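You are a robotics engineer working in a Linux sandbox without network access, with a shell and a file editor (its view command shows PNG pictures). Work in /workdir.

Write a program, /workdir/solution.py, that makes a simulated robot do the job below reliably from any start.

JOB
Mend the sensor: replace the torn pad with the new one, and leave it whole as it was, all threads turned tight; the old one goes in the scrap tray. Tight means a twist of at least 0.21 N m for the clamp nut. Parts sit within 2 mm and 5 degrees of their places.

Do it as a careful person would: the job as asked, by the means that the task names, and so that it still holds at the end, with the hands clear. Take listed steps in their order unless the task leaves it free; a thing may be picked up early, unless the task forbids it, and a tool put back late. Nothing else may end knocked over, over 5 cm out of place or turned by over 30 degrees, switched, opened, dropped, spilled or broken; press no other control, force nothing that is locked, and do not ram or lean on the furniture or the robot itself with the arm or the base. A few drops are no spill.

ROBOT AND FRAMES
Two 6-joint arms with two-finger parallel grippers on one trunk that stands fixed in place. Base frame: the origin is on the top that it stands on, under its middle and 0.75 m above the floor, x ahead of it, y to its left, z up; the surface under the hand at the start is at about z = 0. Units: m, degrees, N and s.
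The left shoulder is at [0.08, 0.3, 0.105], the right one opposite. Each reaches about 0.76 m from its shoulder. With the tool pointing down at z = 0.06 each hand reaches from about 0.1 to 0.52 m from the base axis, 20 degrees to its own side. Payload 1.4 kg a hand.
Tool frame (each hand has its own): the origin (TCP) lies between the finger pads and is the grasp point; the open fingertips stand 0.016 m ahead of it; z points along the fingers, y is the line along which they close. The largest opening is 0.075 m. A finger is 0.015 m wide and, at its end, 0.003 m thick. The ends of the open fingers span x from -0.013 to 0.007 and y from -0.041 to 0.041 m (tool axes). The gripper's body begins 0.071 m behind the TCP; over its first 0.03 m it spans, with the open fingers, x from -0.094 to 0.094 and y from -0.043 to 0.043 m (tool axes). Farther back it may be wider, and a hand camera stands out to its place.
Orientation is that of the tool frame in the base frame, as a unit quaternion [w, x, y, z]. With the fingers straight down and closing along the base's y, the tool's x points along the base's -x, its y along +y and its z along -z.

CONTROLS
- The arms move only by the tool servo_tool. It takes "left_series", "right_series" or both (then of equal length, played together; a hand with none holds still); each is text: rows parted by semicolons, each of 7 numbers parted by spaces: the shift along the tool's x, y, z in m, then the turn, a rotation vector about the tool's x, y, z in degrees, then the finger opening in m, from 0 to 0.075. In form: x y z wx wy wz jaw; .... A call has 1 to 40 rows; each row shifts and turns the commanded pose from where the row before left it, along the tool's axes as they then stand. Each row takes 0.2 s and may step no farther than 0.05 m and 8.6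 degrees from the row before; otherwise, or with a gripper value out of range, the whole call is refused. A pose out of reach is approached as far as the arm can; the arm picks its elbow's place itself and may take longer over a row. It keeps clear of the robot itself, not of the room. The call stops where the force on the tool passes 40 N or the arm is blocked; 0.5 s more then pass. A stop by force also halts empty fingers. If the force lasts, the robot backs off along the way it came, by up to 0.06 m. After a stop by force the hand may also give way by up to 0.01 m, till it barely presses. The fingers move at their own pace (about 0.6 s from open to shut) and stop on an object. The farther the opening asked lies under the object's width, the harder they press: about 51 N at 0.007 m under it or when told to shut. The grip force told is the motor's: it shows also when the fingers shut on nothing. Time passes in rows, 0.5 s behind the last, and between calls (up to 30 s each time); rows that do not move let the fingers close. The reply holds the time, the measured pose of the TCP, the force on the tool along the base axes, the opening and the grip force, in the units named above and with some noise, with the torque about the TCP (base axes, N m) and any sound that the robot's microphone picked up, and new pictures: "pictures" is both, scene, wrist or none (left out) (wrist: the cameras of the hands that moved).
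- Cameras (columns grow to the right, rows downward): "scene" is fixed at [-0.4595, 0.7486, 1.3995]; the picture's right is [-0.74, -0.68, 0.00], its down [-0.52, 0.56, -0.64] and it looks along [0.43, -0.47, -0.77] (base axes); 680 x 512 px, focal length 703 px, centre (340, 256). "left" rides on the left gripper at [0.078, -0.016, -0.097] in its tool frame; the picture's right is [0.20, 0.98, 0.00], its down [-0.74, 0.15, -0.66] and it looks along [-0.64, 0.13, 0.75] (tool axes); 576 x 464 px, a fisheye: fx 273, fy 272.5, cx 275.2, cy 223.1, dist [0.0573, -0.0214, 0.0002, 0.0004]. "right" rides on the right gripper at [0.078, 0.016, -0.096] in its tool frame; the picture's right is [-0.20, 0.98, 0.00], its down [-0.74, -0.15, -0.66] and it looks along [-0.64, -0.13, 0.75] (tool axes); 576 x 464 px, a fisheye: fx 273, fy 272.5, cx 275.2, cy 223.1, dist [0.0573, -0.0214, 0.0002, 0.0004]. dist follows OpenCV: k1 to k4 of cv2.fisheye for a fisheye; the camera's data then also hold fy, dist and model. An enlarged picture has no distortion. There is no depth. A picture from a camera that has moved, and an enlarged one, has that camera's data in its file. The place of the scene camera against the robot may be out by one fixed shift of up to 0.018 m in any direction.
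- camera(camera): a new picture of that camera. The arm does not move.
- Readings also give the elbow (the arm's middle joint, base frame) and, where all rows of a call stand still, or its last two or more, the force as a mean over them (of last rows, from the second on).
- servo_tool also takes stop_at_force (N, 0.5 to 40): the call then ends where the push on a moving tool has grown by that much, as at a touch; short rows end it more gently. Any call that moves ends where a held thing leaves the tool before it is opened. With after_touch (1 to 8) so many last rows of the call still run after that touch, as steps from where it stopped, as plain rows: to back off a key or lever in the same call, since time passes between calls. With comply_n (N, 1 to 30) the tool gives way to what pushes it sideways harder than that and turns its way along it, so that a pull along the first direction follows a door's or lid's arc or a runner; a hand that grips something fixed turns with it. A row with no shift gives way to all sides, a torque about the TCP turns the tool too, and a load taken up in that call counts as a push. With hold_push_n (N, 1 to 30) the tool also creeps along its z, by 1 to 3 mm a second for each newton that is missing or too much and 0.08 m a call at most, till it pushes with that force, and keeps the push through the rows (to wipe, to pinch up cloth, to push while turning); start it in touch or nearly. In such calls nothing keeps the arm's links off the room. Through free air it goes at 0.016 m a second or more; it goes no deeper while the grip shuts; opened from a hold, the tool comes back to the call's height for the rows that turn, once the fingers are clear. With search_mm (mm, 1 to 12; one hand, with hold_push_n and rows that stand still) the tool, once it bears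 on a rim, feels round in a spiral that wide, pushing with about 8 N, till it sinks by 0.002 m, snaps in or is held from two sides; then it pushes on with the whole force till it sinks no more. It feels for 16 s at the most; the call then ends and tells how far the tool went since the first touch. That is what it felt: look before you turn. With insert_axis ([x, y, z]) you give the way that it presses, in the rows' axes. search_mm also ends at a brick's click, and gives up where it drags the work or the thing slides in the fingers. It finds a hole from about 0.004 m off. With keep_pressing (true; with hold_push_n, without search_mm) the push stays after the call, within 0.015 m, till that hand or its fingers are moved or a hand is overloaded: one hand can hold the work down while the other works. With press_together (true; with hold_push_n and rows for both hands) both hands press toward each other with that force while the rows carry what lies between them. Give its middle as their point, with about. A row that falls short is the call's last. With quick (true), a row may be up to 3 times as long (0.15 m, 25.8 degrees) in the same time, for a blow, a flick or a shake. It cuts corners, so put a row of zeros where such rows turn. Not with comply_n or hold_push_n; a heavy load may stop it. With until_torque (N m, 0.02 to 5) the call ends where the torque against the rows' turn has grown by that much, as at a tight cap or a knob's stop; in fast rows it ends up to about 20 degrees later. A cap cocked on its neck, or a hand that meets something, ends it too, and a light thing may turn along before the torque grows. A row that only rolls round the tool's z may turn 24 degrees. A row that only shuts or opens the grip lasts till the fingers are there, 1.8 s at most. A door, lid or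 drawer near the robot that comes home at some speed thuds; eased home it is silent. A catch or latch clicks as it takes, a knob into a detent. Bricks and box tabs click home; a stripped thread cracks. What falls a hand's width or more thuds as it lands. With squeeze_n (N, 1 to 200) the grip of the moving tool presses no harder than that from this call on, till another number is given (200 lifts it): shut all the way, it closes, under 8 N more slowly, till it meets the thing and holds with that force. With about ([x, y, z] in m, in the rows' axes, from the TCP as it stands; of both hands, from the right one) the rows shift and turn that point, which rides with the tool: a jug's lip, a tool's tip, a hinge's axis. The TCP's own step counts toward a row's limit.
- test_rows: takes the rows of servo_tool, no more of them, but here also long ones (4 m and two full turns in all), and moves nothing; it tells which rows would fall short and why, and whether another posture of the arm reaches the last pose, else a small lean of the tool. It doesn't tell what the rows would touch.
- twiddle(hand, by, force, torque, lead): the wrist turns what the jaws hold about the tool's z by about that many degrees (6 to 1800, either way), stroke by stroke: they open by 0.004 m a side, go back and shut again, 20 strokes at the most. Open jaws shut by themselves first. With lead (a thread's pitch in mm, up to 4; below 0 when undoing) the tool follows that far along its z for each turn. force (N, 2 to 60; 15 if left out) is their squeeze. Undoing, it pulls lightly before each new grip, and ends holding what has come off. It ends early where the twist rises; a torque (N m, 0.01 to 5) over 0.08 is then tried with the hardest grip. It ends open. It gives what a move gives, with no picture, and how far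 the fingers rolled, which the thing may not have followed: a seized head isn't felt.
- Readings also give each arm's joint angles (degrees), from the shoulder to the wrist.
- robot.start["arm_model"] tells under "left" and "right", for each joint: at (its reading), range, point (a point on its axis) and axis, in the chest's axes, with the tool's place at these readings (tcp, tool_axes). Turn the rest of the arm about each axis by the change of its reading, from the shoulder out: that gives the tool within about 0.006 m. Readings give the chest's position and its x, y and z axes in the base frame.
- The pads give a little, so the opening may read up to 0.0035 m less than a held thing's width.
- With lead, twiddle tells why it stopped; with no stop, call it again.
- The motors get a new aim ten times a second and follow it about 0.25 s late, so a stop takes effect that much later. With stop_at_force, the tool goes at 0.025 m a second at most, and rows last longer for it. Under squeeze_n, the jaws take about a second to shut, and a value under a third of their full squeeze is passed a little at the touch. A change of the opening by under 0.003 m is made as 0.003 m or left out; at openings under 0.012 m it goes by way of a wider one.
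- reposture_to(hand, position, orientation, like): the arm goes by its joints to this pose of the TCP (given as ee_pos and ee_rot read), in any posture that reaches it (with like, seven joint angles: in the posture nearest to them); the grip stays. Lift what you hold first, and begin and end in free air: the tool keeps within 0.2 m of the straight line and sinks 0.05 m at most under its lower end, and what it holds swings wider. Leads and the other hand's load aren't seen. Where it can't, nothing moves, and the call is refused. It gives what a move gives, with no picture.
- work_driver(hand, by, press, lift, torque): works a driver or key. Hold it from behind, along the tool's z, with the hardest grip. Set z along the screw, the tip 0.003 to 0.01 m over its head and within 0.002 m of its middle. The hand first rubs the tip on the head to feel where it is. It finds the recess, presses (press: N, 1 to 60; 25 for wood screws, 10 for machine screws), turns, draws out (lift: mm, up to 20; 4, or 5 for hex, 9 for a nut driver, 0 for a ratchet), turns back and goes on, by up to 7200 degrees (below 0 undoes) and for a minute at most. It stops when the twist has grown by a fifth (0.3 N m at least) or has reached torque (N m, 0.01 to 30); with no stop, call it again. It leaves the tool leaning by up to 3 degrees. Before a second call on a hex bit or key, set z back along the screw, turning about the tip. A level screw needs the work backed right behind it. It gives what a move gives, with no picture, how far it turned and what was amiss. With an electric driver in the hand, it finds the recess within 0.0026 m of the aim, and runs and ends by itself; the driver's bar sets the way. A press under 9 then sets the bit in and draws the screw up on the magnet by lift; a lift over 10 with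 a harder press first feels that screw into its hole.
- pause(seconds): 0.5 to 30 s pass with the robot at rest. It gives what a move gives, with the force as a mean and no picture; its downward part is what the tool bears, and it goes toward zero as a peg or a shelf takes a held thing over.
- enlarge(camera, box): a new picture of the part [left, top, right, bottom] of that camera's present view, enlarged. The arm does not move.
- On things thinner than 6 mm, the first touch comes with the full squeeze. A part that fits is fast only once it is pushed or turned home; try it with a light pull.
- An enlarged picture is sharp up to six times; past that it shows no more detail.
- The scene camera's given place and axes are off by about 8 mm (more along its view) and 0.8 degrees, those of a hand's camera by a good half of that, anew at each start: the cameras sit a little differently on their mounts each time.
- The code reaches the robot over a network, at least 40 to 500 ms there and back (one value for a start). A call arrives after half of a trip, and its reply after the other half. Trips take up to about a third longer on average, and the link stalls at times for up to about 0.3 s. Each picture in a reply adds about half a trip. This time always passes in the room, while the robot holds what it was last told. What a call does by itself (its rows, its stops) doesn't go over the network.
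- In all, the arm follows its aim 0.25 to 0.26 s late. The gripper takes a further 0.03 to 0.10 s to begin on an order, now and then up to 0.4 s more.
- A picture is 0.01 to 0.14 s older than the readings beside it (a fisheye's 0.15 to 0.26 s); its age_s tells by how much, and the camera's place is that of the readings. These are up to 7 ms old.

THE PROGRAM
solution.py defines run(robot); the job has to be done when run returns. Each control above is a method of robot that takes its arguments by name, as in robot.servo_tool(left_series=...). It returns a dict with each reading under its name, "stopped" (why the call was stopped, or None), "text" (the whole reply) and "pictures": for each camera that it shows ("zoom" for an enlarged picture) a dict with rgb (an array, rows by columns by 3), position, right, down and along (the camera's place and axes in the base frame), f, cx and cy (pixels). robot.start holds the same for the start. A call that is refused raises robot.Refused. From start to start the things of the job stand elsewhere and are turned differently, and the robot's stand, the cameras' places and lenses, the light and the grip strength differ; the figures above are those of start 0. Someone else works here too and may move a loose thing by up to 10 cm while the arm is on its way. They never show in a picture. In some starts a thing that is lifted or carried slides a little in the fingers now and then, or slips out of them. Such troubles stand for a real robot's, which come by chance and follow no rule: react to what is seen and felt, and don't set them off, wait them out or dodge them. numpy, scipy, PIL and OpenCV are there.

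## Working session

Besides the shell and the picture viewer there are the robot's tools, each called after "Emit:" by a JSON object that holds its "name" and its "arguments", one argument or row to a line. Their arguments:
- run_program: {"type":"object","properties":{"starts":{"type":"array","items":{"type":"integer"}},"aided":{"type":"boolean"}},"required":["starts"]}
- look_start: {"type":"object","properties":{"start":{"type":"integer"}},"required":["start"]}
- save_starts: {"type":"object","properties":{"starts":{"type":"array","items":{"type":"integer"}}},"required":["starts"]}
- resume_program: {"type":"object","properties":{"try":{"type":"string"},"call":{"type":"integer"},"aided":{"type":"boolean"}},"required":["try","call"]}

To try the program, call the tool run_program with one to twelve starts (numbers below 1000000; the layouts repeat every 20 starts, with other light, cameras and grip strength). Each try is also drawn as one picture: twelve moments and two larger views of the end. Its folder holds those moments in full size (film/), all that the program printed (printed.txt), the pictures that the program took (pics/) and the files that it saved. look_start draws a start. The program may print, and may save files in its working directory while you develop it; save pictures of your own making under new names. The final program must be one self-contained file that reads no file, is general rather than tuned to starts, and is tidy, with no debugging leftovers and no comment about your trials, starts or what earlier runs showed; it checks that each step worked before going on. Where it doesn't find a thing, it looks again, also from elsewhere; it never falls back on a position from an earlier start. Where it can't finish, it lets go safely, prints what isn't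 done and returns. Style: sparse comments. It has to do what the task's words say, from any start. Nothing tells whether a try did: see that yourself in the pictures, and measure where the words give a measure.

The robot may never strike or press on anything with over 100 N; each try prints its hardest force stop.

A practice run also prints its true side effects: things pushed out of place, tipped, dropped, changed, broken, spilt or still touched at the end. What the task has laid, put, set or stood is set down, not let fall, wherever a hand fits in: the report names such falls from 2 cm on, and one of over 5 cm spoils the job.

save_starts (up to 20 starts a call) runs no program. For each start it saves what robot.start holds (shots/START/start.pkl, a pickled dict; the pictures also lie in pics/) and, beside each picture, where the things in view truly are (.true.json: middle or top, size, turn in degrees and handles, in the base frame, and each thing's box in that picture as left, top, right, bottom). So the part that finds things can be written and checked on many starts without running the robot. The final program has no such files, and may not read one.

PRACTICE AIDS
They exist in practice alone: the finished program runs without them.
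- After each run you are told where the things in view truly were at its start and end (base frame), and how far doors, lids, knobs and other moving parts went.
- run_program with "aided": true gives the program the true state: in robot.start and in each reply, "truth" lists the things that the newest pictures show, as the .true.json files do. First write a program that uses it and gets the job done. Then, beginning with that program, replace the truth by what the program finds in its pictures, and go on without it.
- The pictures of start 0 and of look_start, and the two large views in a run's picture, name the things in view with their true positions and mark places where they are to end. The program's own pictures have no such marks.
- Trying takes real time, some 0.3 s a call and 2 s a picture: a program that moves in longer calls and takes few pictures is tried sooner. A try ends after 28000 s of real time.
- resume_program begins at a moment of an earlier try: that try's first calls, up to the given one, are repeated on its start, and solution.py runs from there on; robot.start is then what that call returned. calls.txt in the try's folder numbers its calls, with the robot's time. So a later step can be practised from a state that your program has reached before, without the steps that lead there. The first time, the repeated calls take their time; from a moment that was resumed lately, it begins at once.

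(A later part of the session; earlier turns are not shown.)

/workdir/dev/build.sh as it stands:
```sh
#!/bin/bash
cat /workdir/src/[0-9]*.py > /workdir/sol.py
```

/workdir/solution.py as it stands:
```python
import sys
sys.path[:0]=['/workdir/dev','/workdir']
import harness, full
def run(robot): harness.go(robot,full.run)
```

```bash
cd /workdir; cat src/60_job.py
```

```text
# ---------------------------------------------------------------- the job

LOOKOUTS = [np.array([x, y, 0.0]) for x in (0.2, 0.36) for y in (0, 0.17, -0.17, 0.34, -0.34, 0.48, -0.48)]
GRID = np.moveaxis(np.mgrid[0:400, -440:440], 0, -1) * CELL
NUT_OPEN, NUT_LIGHT, NUT_FIRM = 0.046, 0.025, 0.018
FREE_TURNS, TIGHT = 5.7, 0.42


class Job:
    def __init__(self, robot):
        self.hands = [Hand(robot, name) for name in ('left', 'right')]
        self.frame, self.nuts, self.old, self.new = Frame(), [Nut(-1), Nut(1)], Pad(torn=True), Pad(torn=False)
        self.sensor, self.tray = Sensor(self.frame, self.nuts), Tray()
        self.things = [self.sensor, self.tray, self.frame, *self.nuts, self.old, self.new]
        self.bare, self.checked = np.zeros(GRID.shape[:2], bool), False

    def place(self, thing):
        return self.sensor.pose @ thing.seat if thing.seated else thing.pose

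    def holder(self, part):
        return next((hand for hand in self.hands if hand.held is part), None)

    def lying(self, but=None):
        return [thing for thing in self.things
                if thing is not but and thing.pose is not None and not thing.seated and not self.holder(thing)]

    @staticmethod
    def nearest(hands, T):
        return sorted(hands, key=lambda hand: np.linalg.norm(T[:2, 3] - hand.base))

    def go(self, hand, goal):
        for other in self.hands:
            if other is not hand:
                other.withdraw()
        hand.travel(goal, lambda T: self.floor(hand.held, T))

    def floor(self, part, T):
        """The least height for a travelling hand. A part is carried low, except over the sensor."""
        if part is None:
            return TRAVEL
        P = apply(inv(self.sensor.pose) @ T, np.vstack([apply(part.hold, part.shape.corners()), WRIST]))
        return T[2, 3] + (np.interp(BODY.distance(P[:, :2]), [0.035, 0.075], [0.084, 0.042]) - P[:, 2]).max()

    # ------------------------------------------------------------ looking

    def look(self, hand, thing=None, guess=None, doubt=0):
        picture = hand.look() if guess is None else hand.look(thing.middle(guess), thing.view + doubt * MM)
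        if hand.held and hand.held is not thing:
            picture.block(apply(inv(hand.mount) @ hand.held.hold, hand.held.shape.corners()), 8)
        for part in self.lying() if thing is self.sensor else ():
            if isinstance(part, Part) and self.in_the_way(part):
                picture.block(apply(inv(picture.pose) @ part.pose, part.shape.corners()), 8)
        if isinstance(thing, Part) and not thing.seated and thing is not hand.held:
            picture.screens.append((inv(self.sensor.pose) @ picture.pose, self.sensor.screen(thing)))
        return picture

    def hidden(self, part, T, camera):
        """The share of a part at T that lies behind the sensor for a camera."""
        P, eye = apply(inv(self.sensor.pose) @ T, part.shape.corners()), (inv(self.sensor.pose) @ camera)[:3, 3]
        return self.sensor.shape.hides(P, eye, -3 * MM).mean() if P[:, 2].mean() < 0.035 else 0.0

    def see(self, hand, thing, guess, doubt):
        picture = self.look(hand, thing, guess, doubt)
        return picture, thing.measure(picture, guess, doubt)

    def spot(self, hand, thing, guess, doubt):
        """The picture and the thing's pose in it, if it shows the thing at a likely place."""
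        picture, T = self.see(hand, thing, guess, doubt)
        return (picture, T) if T is not None and self.is_likely(thing, picture.pose @ T) else None

    def survey(self, hand, view, thing=None):
        """Take a wide picture and note where the table is bare."""
        self.go(hand, view)
        picture = self.look(hand, thing)
        if hand.sightings:
            plan = Plan(picture, 0.0)
            ij = ((plan.xy - GRID[0, 0]) / CELL).round().astype(int)
            known = plan.seen & ((ij >= 0) & (ij < self.bare.shape)).all(-1)
            self.bare[tuple(ij[known].T)] = plan.bare()[known]
        return picture

    def views(self, hand, point, height):
        """Poses that show a point from the front and from either side."""
        front = hand.viewpoint(point, height)
        return [front] + [T for T in (front @ pose(yaw=-75), front @ pose(yaw=75)) if self.ease(hand, T, lift=0.0) > 0]

    def search(self, thing, near, hands):
        """Look from one place after another, the nearest first."""
        for point in [near] + sorted(LOOKOUTS, key=lambda p: np.linalg.norm(p - near)):
            hand = self.nearest(hands, pose(point))[0]
            closely = point is near and isinstance(thing, Part)
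            for view in self.views(hand, point, 0.14) if closely else [hand.viewpoint(point)]:
                for guess in thing.candidates(self.survey(hand, view, thing), self.sensor):
                    seen = self.spot(hand, thing, guess, thing.rough)
                    if seen and (thing in self.nuts or isinstance(thing, Pad) and tilt_of(guess) > thing.most_tilt):
                        seen = self.confirm(hand, thing, seen[0].pose @ seen[1])
                    if seen:
                        return hand, *seen
        raise Failed('the %s is nowhere to be seen' % thing.name)

    def confirm(self, hand, part, T):
        """What seems to be a part by its outline must show at the same place in a closer view of its face."""
        def worth(view):
            camera = view @ hand.mount
            return min(abs(unit((camera - T)[:3, 3]) @ T[:3, 2]), 0.6) - self.hidden(part, T, camera)
        self.go(hand, max(self.views(hand, part.middle(T), TRAVEL), key=worth))
        seen = self.spot(hand, part, T, 12)
        return seen if seen and np.linalg.norm(part.middle(seen[0].pose @ seen[1]) - part.middle(T)) < 0.016 else None

    def is_likely(self, thing, T):
        """Rule out a part's twin, and what only looks like it: that seems to lie far off, afloat or sunk."""
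        if not isinstance(thing, Part):
            return True
        twins = [self.place(other) for other in self.things if type(other) is type(thing) and other is not thing]
        if thing in self.nuts or tilt_of(T) > thing.most_tilt:
            if T[0, 3] > 0.48 or any(np.linalg.norm((twin - T)[:2, 3]) < 0.017 for twin in twins):
                return False
        P = apply(inv(self.sensor.pose) @ T, thing.shape.corners())
        sunk = (BODY.top * (BODY.distance(P[:, :2]) < -0.012) - P[:, 2]).max()
        return sunk < 0.018 and P[:, 2].min() < (0.085 if PLATE.distance(P[:, :2]).min() < 0 else 0.03)

    def find(self, thing, near):
        hand, picture, T = self.search(thing, np.array([*near[:2], 0.0]), self.hands)
        thing.doubted = False
        if thing is self.sensor:
            return self.learn(hand, picture, T)
        thing.pose, thing.seated = way_round(picture.pose @ T, thing.pose), False
        if isinstance(thing, Part) and self.in_the_way(thing, 0.03):
            if np.linalg.norm((thing.pose - self.sensor.pose @ thing.seat)[:2, 3]) < 0.012:
                self.go(hand, hand.facing((*thing.pose[:2, 3], TRAVEL)))
            self.inspect(hand, thing)

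    def learn(self, hand, picture, T):
        """Take in a sighting of the sensor: a small miss is the arm's, a large one means that it was moved."""
        known = self.sensor.pose
        T = inv(picture.pose) @ way_round(picture.pose @ T, known)
        yaw = yaw_of(picture.pose @ T)
        seen = pose((*(picture.pose[:3, 3] - apply(pose(yaw=yaw), inv(T)[:3, 3]))[:2], 0), yaw=yaw)
        limit = 0.05 if not hand.sightings else 0.02 if len(hand.sightings) < 4 else 0.01
        if known is None or np.linalg.norm(difference(seen, known) * [1, 1, 0, 0, 0, 0.12]) > limit:
            self.sensor.pose = seen
        hand.learn(picture, T, self.sensor.pose)
        return self.sensor.pose is known

    def sight(self, hand):
        """Correct the hand's pose by the sensor."""
        for doubt in (6, 20):
            picture, T = self.see(hand, self.sensor, self.sensor.pose, doubt)
            if T is not None and self.learn(hand, picture, T):
                return
            if T is not None:
                raise Retry('the sensor has been moved')
        self.sensor.doubted = True
        raise Retry('the sensor is not where it was')

    def locate(self, hand, thing, doubts=(8, 20)):
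        """Measure a thing anew where it is thought to be; tells how far off that was."""
        guess = self.place(thing)
        for doubt in doubts:
            seen = self.spot(hand, thing, guess, doubt)
            if seen:
                thing.pose, thing.doubted = seen[0].pose @ seen[1], False
                return np.linalg.norm((thing.pose - guess)[:2, 3])
        thing.pose, thing.seated, thing.doubted = guess, False, True
        raise Retry('the %s is not where it was' % thing.name)

    def inspect(self, hand, part, slack=1.0):
        """Tell by sight whether a part is in its seat."""
        self.sight(hand)
        self.locate(hand, part)
        part.seated = part.sits(inv(self.sensor.pose) @ part.pose, slack)
        return part.seated

    def check_hold(self, hand):
        """Measure how the part lies in the fingers."""
        part = hand.held
        for doubt in (4, 12):
            _, T = self.see(hand, part, hand.pose @ part.hold, doubt)
            if T is not None:
                part.hold = hand.mount @ T
                return True
        return False

    # ------------------------------------------------------------ planning

    def clearance(self, points, part):
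        """The least sideways distance (mm) of points from the things that reach up to them, the part aside."""
        solids = [(thing.pose, thing.shape) for thing in self.lying(part) if thing is not self.sensor]
        solids += [(self.sensor.pose, solid) for solid in [PLATE] + self.sensor.model().solids]
        gaps = [1.0]
        for T, solid in solids:
            low = points[points[:, 2] < apply(T, solid.corners())[:, 2].max()]
            gaps += list(solid.distance(apply(inv(T), low)[:, :2]))
        return min(gaps) / MM

    def ease(self, hand, T, part=None, lift=0.02):
        """How well the hand can work at a pose, in degrees left to its joints; below zero it cannot."""
        wrist = apply(T, WRIST) - [0, 0, 0.009]
        if wrist[:, 2].min() < 0 or np.hypot(*wrist[:, :2].T).min() < 0.05 or not 0.15 < hand.room(T) < 0.62:
            return -1.0
        ease = min(hand.margin(T) - 3, hand.margin(lifted(T, lift)) + 1, 15)
        if ease <= 0 or wrist[:, 2].min() < 0.08 and self.clearance(wrist, part) < 10:
            return -1.0
        return ease / (1 + 20 * max((wrist[:, 0] - 0.39 - np.minimum(0.6 * wrist[:, 2], 0.05)).max(), 0))

    def ease_of_taking(self, hand, T, part, width):
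        ease = self.ease(hand, T, part)
        ease *= 0.3 ** sum(other is hand and gap_between(T, tried) < 0.03 for other, tried in part.attempts)
        if ease > 0 and not part.seated:
            fingers = np.vstack([on_finger(FINGER_HULL, side, width + 0.017) * MM for side in (-1, 1)])
            ease = min(ease, max(self.clearance(apply(T, fingers), part), 0.1))
            ease *= 1 - 0.95 * self.hidden(part, part.pose, lifted(T, 0.03) @ hand.mount)
        return ease

    def plan(self, part, hands, goals=()):
        """The best hand, tool pose and width for taking a part to one of the goals, or None."""
        best, choice = 0.0, None
        for grasp, width, worth in part.grasps():
            for hand in self.nearest(hands, self.place(part)):
                if 15 * worth > best:
                    ease = self.ease_of_taking(hand, self.place(part) @ grasp, part, width)
                    if goals and ease * worth > best:
                        ease = min(ease, max(self.ease(hand, goal @ grasp, part) for goal in goals))
                    if ease * worth > best:
                        best, choice = ease * worth, (hand, self.place(part) @ grasp, width)
        return choice

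    def choose(self, part):
        choice = self.plan(part, self.hands)
        if choice is None:
            raise Failed('the %s is out of reach' % part.name)
        return choice

    def best_goal(self, hand, goals):
        """Of the poses for the held part, the index of the one that suits the arm best, or None."""
        tools = [goal @ inv(hand.held.hold) for goal in goals]
        eases = [self.ease(hand, T) - abs(wrap(heading(T) - hand.azimuth(T))) / 1000 for T in tools]
        return int(np.argmax(eases)) if max(eases) > -0.5 else None

    def free_spot(self, hands, part):
        """The nearest bare place to the sensor where the hands can put a part and take it again."""
        free, cells = self.bare.copy(), np.dstack([GRID, 0 * self.bare])
        for T, shape in [(self.sensor.pose, PLATE)] + [(thing.pose, thing.shape) for thing in self.lying(part)]:
            free &= shape.distance(apply(inv(T), cells)[..., :2]) > 0.02
        room = cv2.distanceTransform(free.astype(np.uint8), cv2.DIST_L2, 5) * CELL - np.linalg.norm(part.shape.half)
        good = (room > 0.008) & (np.linalg.norm(GRID, axis=-1) > 0.18) & (GRID[..., 0] > 0.13) & (GRID[..., 0] < 0.37)
        for hand in hands:
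            reach = np.linalg.norm(GRID - hand.base, axis=-1)
            good &= (reach > 0.18) & (reach < (0.34 if len(hands) == 1 else 0.43))
        cost = np.linalg.norm(GRID - self.sensor.pose[:2, 3], axis=-1) - 4 * np.minimum(room, 0.03)
        return GRID[good][cost[good].argmin()] if good.any() else None

    # ------------------------------------------------------------ handling

    def take(self, part, hand, goal, width):
        hand.jaw = width + 0.017
        part.attempts.append((hand, goal))
        for height in (0.045, 0.02):
            self.go(hand, lifted(goal, height))
            if part.seated:
                self.inspect(hand, part, 1.5)
            elif self.hidden(part, part.pose, hand.pose @ hand.mount) > 0.25:
                self.sight(hand)
            else:
                self.locate(hand, part)
            goals = [self.place(part) @ grasp for grasp, across, _ in part.grasps() if across == width]
            shifts = [gap_between(T, goal) for T in goals]
            if min(shifts, default=1.0) > 0.02:
                raise Retry('the %s lies otherwise than it did' % part.name)
            goal = goals[np.argmin(shifts)]
        hand.move(goal, 0.004, 1)
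        hand.settle(goal, 0.8 * MM)
        hand.grip(width - part.squeeze * MM)
        if not hand.gripping or hand.width > width + 0.003:
            hand.grip(width + 0.017)
            part.pose, part.doubted = self.place(part), True
            raise Retry('the fingers did not close on the %s' % part.name)
        caught, part.hold = self.in_the_way(part), inv(hand.pose) @ self.place(part)
        hand.held, part.seated, part.attempts = part, False, []
        part.misses.clear()
        if caught and hand.feel(1, (part.entry + 3) * MM, 3 * MM):
            hand.wiggle(hand.aim, 1.5 * MM)
< truncated lines 283-350 >
...            self.find_room(hand, hands, part)
            spot = self.free_spot(hands, part)
            if self.set_down(hand, (*spot, 0)):
                return
            self.bare[np.linalg.norm(GRID - spot, axis=-1) < 0.03] = False
        raise Failed('the %s could not be set down' % part.name)

    def seats(self, part):
        """The poses in which a part fits. The frame goes back the way round that it was, if a hand can do that."""
        hand, home = self.holder(part), [self.sensor.pose @ part.seat]
        if part is self.frame and (self.best_goal(hand, home) == 0 if hand else self.plan(part, self.hands, home)):
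            return [part.seat]
        return [part.seat @ pose(yaw=turn) for turn in part.turns]

    def insert(self, part, hands):
        """Bring a part into its seat and keep hold of it."""
        seats = self.seats(part)
        hand = self.fetch(part, hands, [self.sensor.pose @ seat for seat in seats])
        best = self.best_goal(hand, [self.sensor.pose @ seat for seat in seats])
        if best is None:
            raise Retry('the %s lies badly in the fingers' % part.name)
        seat = pose(part.aim()) @ seats[best]

        def tool(height):
            return lifted(self.sensor.pose @ seat, height * MM) @ inv(part.hold)

        def observe():
            if not self.check_hold(hand) or part.slant > part.most_slant:
                self.park(hand, [hand])
                raise Retry('the %s lies badly in the fingers' % part.name)
            self.sight(hand)
            return inv(self.sensor.pose) @ hand.pose @ part.hold

        for height in (STUD_TOP + 15 - part.seat[2, 3] / MM, part.entry + 7):
            self.go(hand, tool(height))
            observe()
        for count in range(6):
            hand.close_in(tool(part.entry + 3.5))
            corners = part.shape.corners()
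            miss = apply(observe(), corners) - apply(lifted(seat, (part.entry + 3.5) * MM), corners)
            if abs(miss * [1, 1, 0.35]).max() < (0.45 + 0.08 * count) * MM:
                break
        lag = difference(hand.aim, hand.pose)
        for rubbing in (False, True):
            if rubbing:
                hand.wiggle(displaced(tool(0), lag), 1.6 * MM)
            hand.feel(-1, (part.entry + 8) * MM, 1.5 * MM)
            seen = observe()
            if part.is_in(seen):
                return hand
            if not rubbing:
                part.misses.append((seen - part.seat)[:3, 3])
        raise Retry('the %s does not go in' % part.name)

    # ------------------------------------------------------------ threads

    def over_nut(self, hand, nut, roll, rise=0.0):
        """The hand on a nut, with the fingertips above the pad."""
        height = max(nut.seat[2, 3] / MM + nut.tip, POCKET_FLOOR + PAD_HEIGHT + 2) + TIP + rise
        return hand.facing((*(self.sensor.pose @ nut.seat)[:2, 3], height * MM), roll)

    def swing(self, hand, nut):
        """The widest range through which the hand can roll on a nut."""
        best, low = (0, 0), None
        for roll in range(-110, 111, 10):
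            T = self.over_nut(hand, nut, roll)
            T[2, 3] = (THREAD_TOP + nut.tip + TIP) * MM
            if self.ease(hand, T, lift=0.0) <= 0:
                low = None
            elif low is None:
                low = roll
            elif roll - low > best[1] - best[0]:
                best = low, roll
        return best

    def hand_for(self, nut):
        hands = self.nearest(self.hands, self.sensor.pose @ nut.seat)
        hand = max(hands, key=lambda hand: np.ptp(self.swing(hand, nut)))
        if np.ptp(self.swing(hand, nut)) < 30:
            raise Failed('a clamp nut is out of reach')
        return hand

    def reach_nut(self, nut, hand, way):
        """Put the open fingers round a nut, ready to undo it (way 1) or do it up (-1)."""
        first, last = self.swing(hand, nut)[::way]
        hand.jaw = NUT_OPEN
        for roll in (last, (first + last) / 2, first):
            self.go(hand, self.over_nut(hand, nut, roll, 24))
            self.sight(hand)
        hand.move(self.over_nut(hand, nut, first), 0.004)

    def stroke(self, hand, nut, end):
        """Roll the hand round a nut; if it grips, it follows the thread."""
        start = hand.aim
        roll = wrap(heading(start) - hand.azimuth(start))
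        turns = (end - roll) / 360 * hand.gripping
        n, xy = int(abs(end - roll) / 12) + 1, self.place(nut)[:2, 3]
        done = np.minimum(np.arange(1, n + 2) / n, 1)
        if hand.gripping:
            rise = turns * THREAD_PITCH * MM * done
        else:
            rise = (self.over_nut(hand, nut, end, 3.5)[2, 3] - start[2, 3]) * np.minimum(6 * done, 1)
        nut.engaged = np.clip(nut.engaged - turns, 0.0, THREAD_TURNS)
        path = [hand.facing((*xy, start[2, 3] + dz), roll + (end - roll) * k) for k, dz in zip(done, rise)]
        hand.follow(path, quick=True)

    def regrip(self, hand, nut, roll, jaw):
        if hand.gripping:
            hand.grip(NUT_OPEN)
            self.stroke(hand, nut, roll)
        self.sight(hand)
        hand.settle(self.over_nut(hand, nut, roll), 1.2 * MM, 2)
        hand.grip(jaw)
        if not 0.0255 < hand.width < 0.03:
            hand.grip(NUT_OPEN)
            nut.pose, nut.doubted = self.place(nut), True
            raise Retry('the fingers did not close on a clamp nut')

    def comes_off(self, hand, nut):
        """Pull lightly on a nut. If it is free, it stays in the hand."""
        aim, nut.pose, nut.hold = hand.aim, self.place(nut), inv(hand.pose) @ self.place(nut)
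        if hand.feel(1, 0.007):
            hand.follow([aim, aim])
            return False
        hand.held, nut.seated, nut.engaged = nut, False, 0.0
        return True

    def undo(self, nut, hand):
        first, last = self.swing(hand, nut)
        self.reach_nut(nut, hand, 1)
        nut.tight = False
        for count in range(int(12 * 360 / (last - first))):
            self.regrip(hand, nut, first, NUT_LIGHT if count else NUT_FIRM)
            self.stroke(hand, nut, last)
            if nut.engaged < 0.2 and self.comes_off(hand, nut):
                return
        raise Failed('a clamp nut does not come off')

    def start_thread(self, nut, hand):
        """Give a nut its first turn on the stud, and try whether it has caught."""
        last, first = self.swing(hand, nut)
        self.stroke(hand, nut, last)
        while nut.engaged < 0.25:
            self.regrip(hand, nut, first, NUT_LIGHT)
            self.stroke(hand, nut, last)
        if self.comes_off(hand, nut):
            raise Retry('a clamp nut did not catch its thread')

    def do_up(self, nut, hand):
        """Run a nut down with a light grip, then tighten it in small steps with a firm one."""
        last, first = self.swing(hand, nut)
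        while nut.engaged < FREE_TURNS - 0.05:
            self.regrip(hand, nut, first, NUT_LIGHT)
            self.stroke(hand, nut, max(last, first - (FREE_TURNS - nut.engaged) * 360))
            if hand.torque[2] > np.median(hand.roll_drag) + 0.2 and len(hand.roll_drag) > 3:
                break
            hand.roll_drag.append(hand.torque[2])
        for _ in range(int(720 / (first - last)) + 1):
            self.regrip(hand, nut, first, NUT_FIRM)
            roll, twisting = first, 0.0
            while roll > last and twisting < TIGHT:
                roll -= 4 if twisting > 0.1 else 10
                self.stroke(hand, nut, roll)
                twisting = hand.torque[2] - np.median(hand.roll_drag)
            if twisting >= TIGHT:
                return
        raise Failed('a clamp nut does not get tight')

    # ------------------------------------------------------------ steps

    def wake(self, hand):
        """Tell how the hand's camera sits, and how the arm's readings err."""
        for point in sorted(LOOKOUTS, key=lambda p: np.linalg.norm(p[:2] - hand.base))[:5]:
            if hand.find_fingers():
                break
            self.go(hand, hand.viewpoint(point))
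        else:
            raise Failed('the %s camera does not show the fingers' % hand.name)
        between = np.r_[np.mean([hand.base for hand in self.hands], 0) + [0.2, 0], 0]
        self.learn(*self.search(self.sensor, between if self.sensor.pose is None else self.sensor.pose[:3, 3], [hand]))
        for roll in (-55, 55):
            self.go(hand, hand.viewpoint(self.sensor.middle(self.sensor.pose), 0.135) @ pose(yaw=roll))
            self.sight(hand)

    def prepare(self):
        for hand in self.hands:
            hand.withdraw()
        for hand in self.hands:
            if len(hand.sightings) < 3:
                self.wake(hand)
        for thing, hand in ((self.tray, self.hands[1]), (self.new, self.hands[0])):
            if thing.pose is None:
                self.find(thing, hand.base + [0.27, 0])

    def in_the_way(self, part, margin=0.003):
        if part.seated or self.holder(part):
            return True
        return PLATE.distance(apply(inv(self.sensor.pose) @ part.pose, part.shape.corners())[:, :2]).min() < margin

    def remove(self, part):
        if not self.holder(part):
            screwed = part.seated and part in self.nuts
            hand = self.hand_for(part) if screwed else self.choose(part)[0]
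            self.find_room(hand, [hand], part)
            if screwed:
                self.undo(part, hand)
        hand = self.lift(part)
        self.park(hand, [hand])

    def scrapped(self):
        return not (self.old.seated or self.holder(self.old)) and \
            self.tray.shape.distance(apply(inv(self.tray.pose), self.old.pose[:3, 3])[:2]) < -0.022

    def scrap(self):
        goals = [self.tray.pose @ pose((0, 0, TRAY_FLOOR * MM), yaw=yaw) for yaw in range(0, 360, 45)]
        hand = self.fetch(self.old, self.hands, goals)
        self.hover(hand, (*self.tray.pose[:2, 3], TRAY_FLOOR * MM), 0.038)
        if self.locate(hand, self.tray) > 0.025:
            raise Retry('the tray has been moved')
        if not self.set_down(hand, (*self.tray.pose[:2, 3], TRAY_FLOOR * MM)):
            raise Retry('the torn pad did not get down to the floor of the tray')
        self.check_tray()

    def check_tray(self):
        hand = self.nearest(self.hands, self.tray.pose)[0]
        self.go(hand, hand.viewpoint(self.tray.pose[:3, 3] * [1, 1, 0], TRAVEL))
        self.locate(hand, self.tray)
        self.locate(hand, self.old)

    def fit(self, part):
        hand = self.insert(part, self.hands)
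        self.release(hand)
        part.seated = part.doubted = True
        if not self.inspect(hand, part):
            raise Retry('the %s is not in its seat' % part.name)

    def stand_up(self, part):
        hand = self.holder(part) or self.choose(part)[0]
        self.find_room(hand, [hand], part)
        self.park(self.lift(part), [hand])

    def fasten(self, nut):
        hand = self.hand_for(nut)
        if nut.seated:
            self.reach_nut(nut, hand, -1)
            self.regrip(hand, nut, self.swing(hand, nut)[1], NUT_LIGHT)
            hand.feel(-1, 0.005, 1.5 * MM)
        else:
            nut.engaged = 0.0
            self.insert(nut, [hand])
            hand.held, nut.seated = None, True
        if nut.engaged < 0.7:
            self.start_thread(nut, hand)
        self.do_up(nut, hand)
        hand.nudge([0, 0, 0, 0, 0, difference(hand.pose, hand.aim)[5]])
        hand.grip(NUT_OPEN)
        hand.move(lifted(hand.aim, 0.024), 0.005)
        nut.engaged = THREAD_TURNS
        if not self.inspect(hand, nut):
            raise Failed('a clamp nut jammed before it was down')
        nut.tight = True

    def check(self):
        """Look the finished work over."""
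        self.check_tray()
        hand = self.nearest(self.hands, self.sensor.pose)[0]
        self.go(hand, hand.viewpoint(self.sensor.middle(self.sensor.pose), 0.125))
        self.inspect(hand, self.new, 1.5)
        self.checked = True

    def pending(self):
        """The steps that are left, in their order."""
        if self.new.pose is None:
            return [('find the parts and mend the sensor', self.prepare)]
        above = [*self.nuts, self.frame] if not self.new.seated else [] if self.frame.seated else self.nuts
        steps = [('take off the ' + part.name, self.remove, part) for part in above if self.in_the_way(part)]
        for part in [self.new, *self.nuts] + ([] if self.scrapped() else [self.old]):
            if part.tipped:
                steps.append(('stand the %s up' % part.name, self.stand_up, part))
        if not self.scrapped():
            steps.append(('put the torn pad in the tray', self.scrap))
        for part in (self.new, self.frame):
            if not part.seated or part in above:
                steps.append(('fit the ' + part.name, self.fit, part))
        for nut in self.nuts:
            if above or not nut.tight:
                steps.append(('tighten the ' + nut.name, self.fasten, nut))
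        if steps or not self.checked:
            self.checked = False
            steps.append(('check the work', self.check))
        return steps

    def recover(self):
        """Free the fingers of a nut that is on its stud, and find what has gone astray."""
        for hand in self.hands:
            if hand.gripping and not hand.held:
                hand.grip(min(hand.width + 0.018, OPEN))
        for thing in self.things:
            if thing.doubted:
                self.find(thing, thing.pose[:2, 3])

    def leave(self):
        """Lay down what is still held and take the hands away."""
        for hand in self.hands:
            for action in (lambda: hand.held and self.park(hand, [hand]),
                           lambda: hand.held and hand.feel(-1, 0.2, 4 * MM) and self.release(hand),
                           lambda: hand.held or hand.grip(min(max(hand.jaw, hand.width + 0.018 * hand.gripping), OPEN)),
                           hand.withdraw):
                try:
                    action()
                except Exception as trouble:
                    print('While leaving:', trouble)

    def mend(self):
        tries = Counter()
        try:
            while self.pending():
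                try:
                    self.recover()
                    for words, step, *things in self.pending()[:1]:
                        tries[words] += 1
                        if tries[words] > 14:
                            raise Failed('a step went wrong again and again')
                        step(*things)
                except Retry as trouble:
                    print('Looking again:', trouble)
                    tries[None] += 1
                    if tries[None] > 40:
                        raise Failed('too much went wrong')
            print('The sensor is mended.')
        except Exception as trouble:
            print('Gave up: %s. Not done: %s.' % (trouble, ', '.join(step[0] for step in self.pending())))
        self.leave()


def run(robot):
    Job(robot).mend()
```

```bash
cd /workdir; dev/build.sh; cmp sol.py dev/sol_v11.py && cp sol.py solution.py; cp -r src src_v11; python -c "import ast;ast.parse(open('solution.py').read())"; head -30 solution.py; grep -n "open(\|imwrite\|truth\|\.save(" solution.py
```

```text
"""Replace the torn gel pad of the touch sensor.

The hand cameras are matched against edge models of the parts; the same matches calibrate
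the arms. Lengths are in metres, except the dimensions of prisms and outlines (mm).
"""
from collections import Counter, deque
from functools import lru_cache
from itertools import product

import cv2
import numpy as np
from scipy.ndimage import gaussian_filter1d
from scipy.optimize import least_squares
from scipy.spatial import cKDTree
from scipy.spatial.transform import Rotation

MM = 1e-3
DEG = np.pi / 180


class Failed(Exception):
    """A step cannot be carried out."""


class Retry(Exception):
    """A step went wrong in a way that looking again can mend."""


# ---------------------------------------------------------------- poses
```

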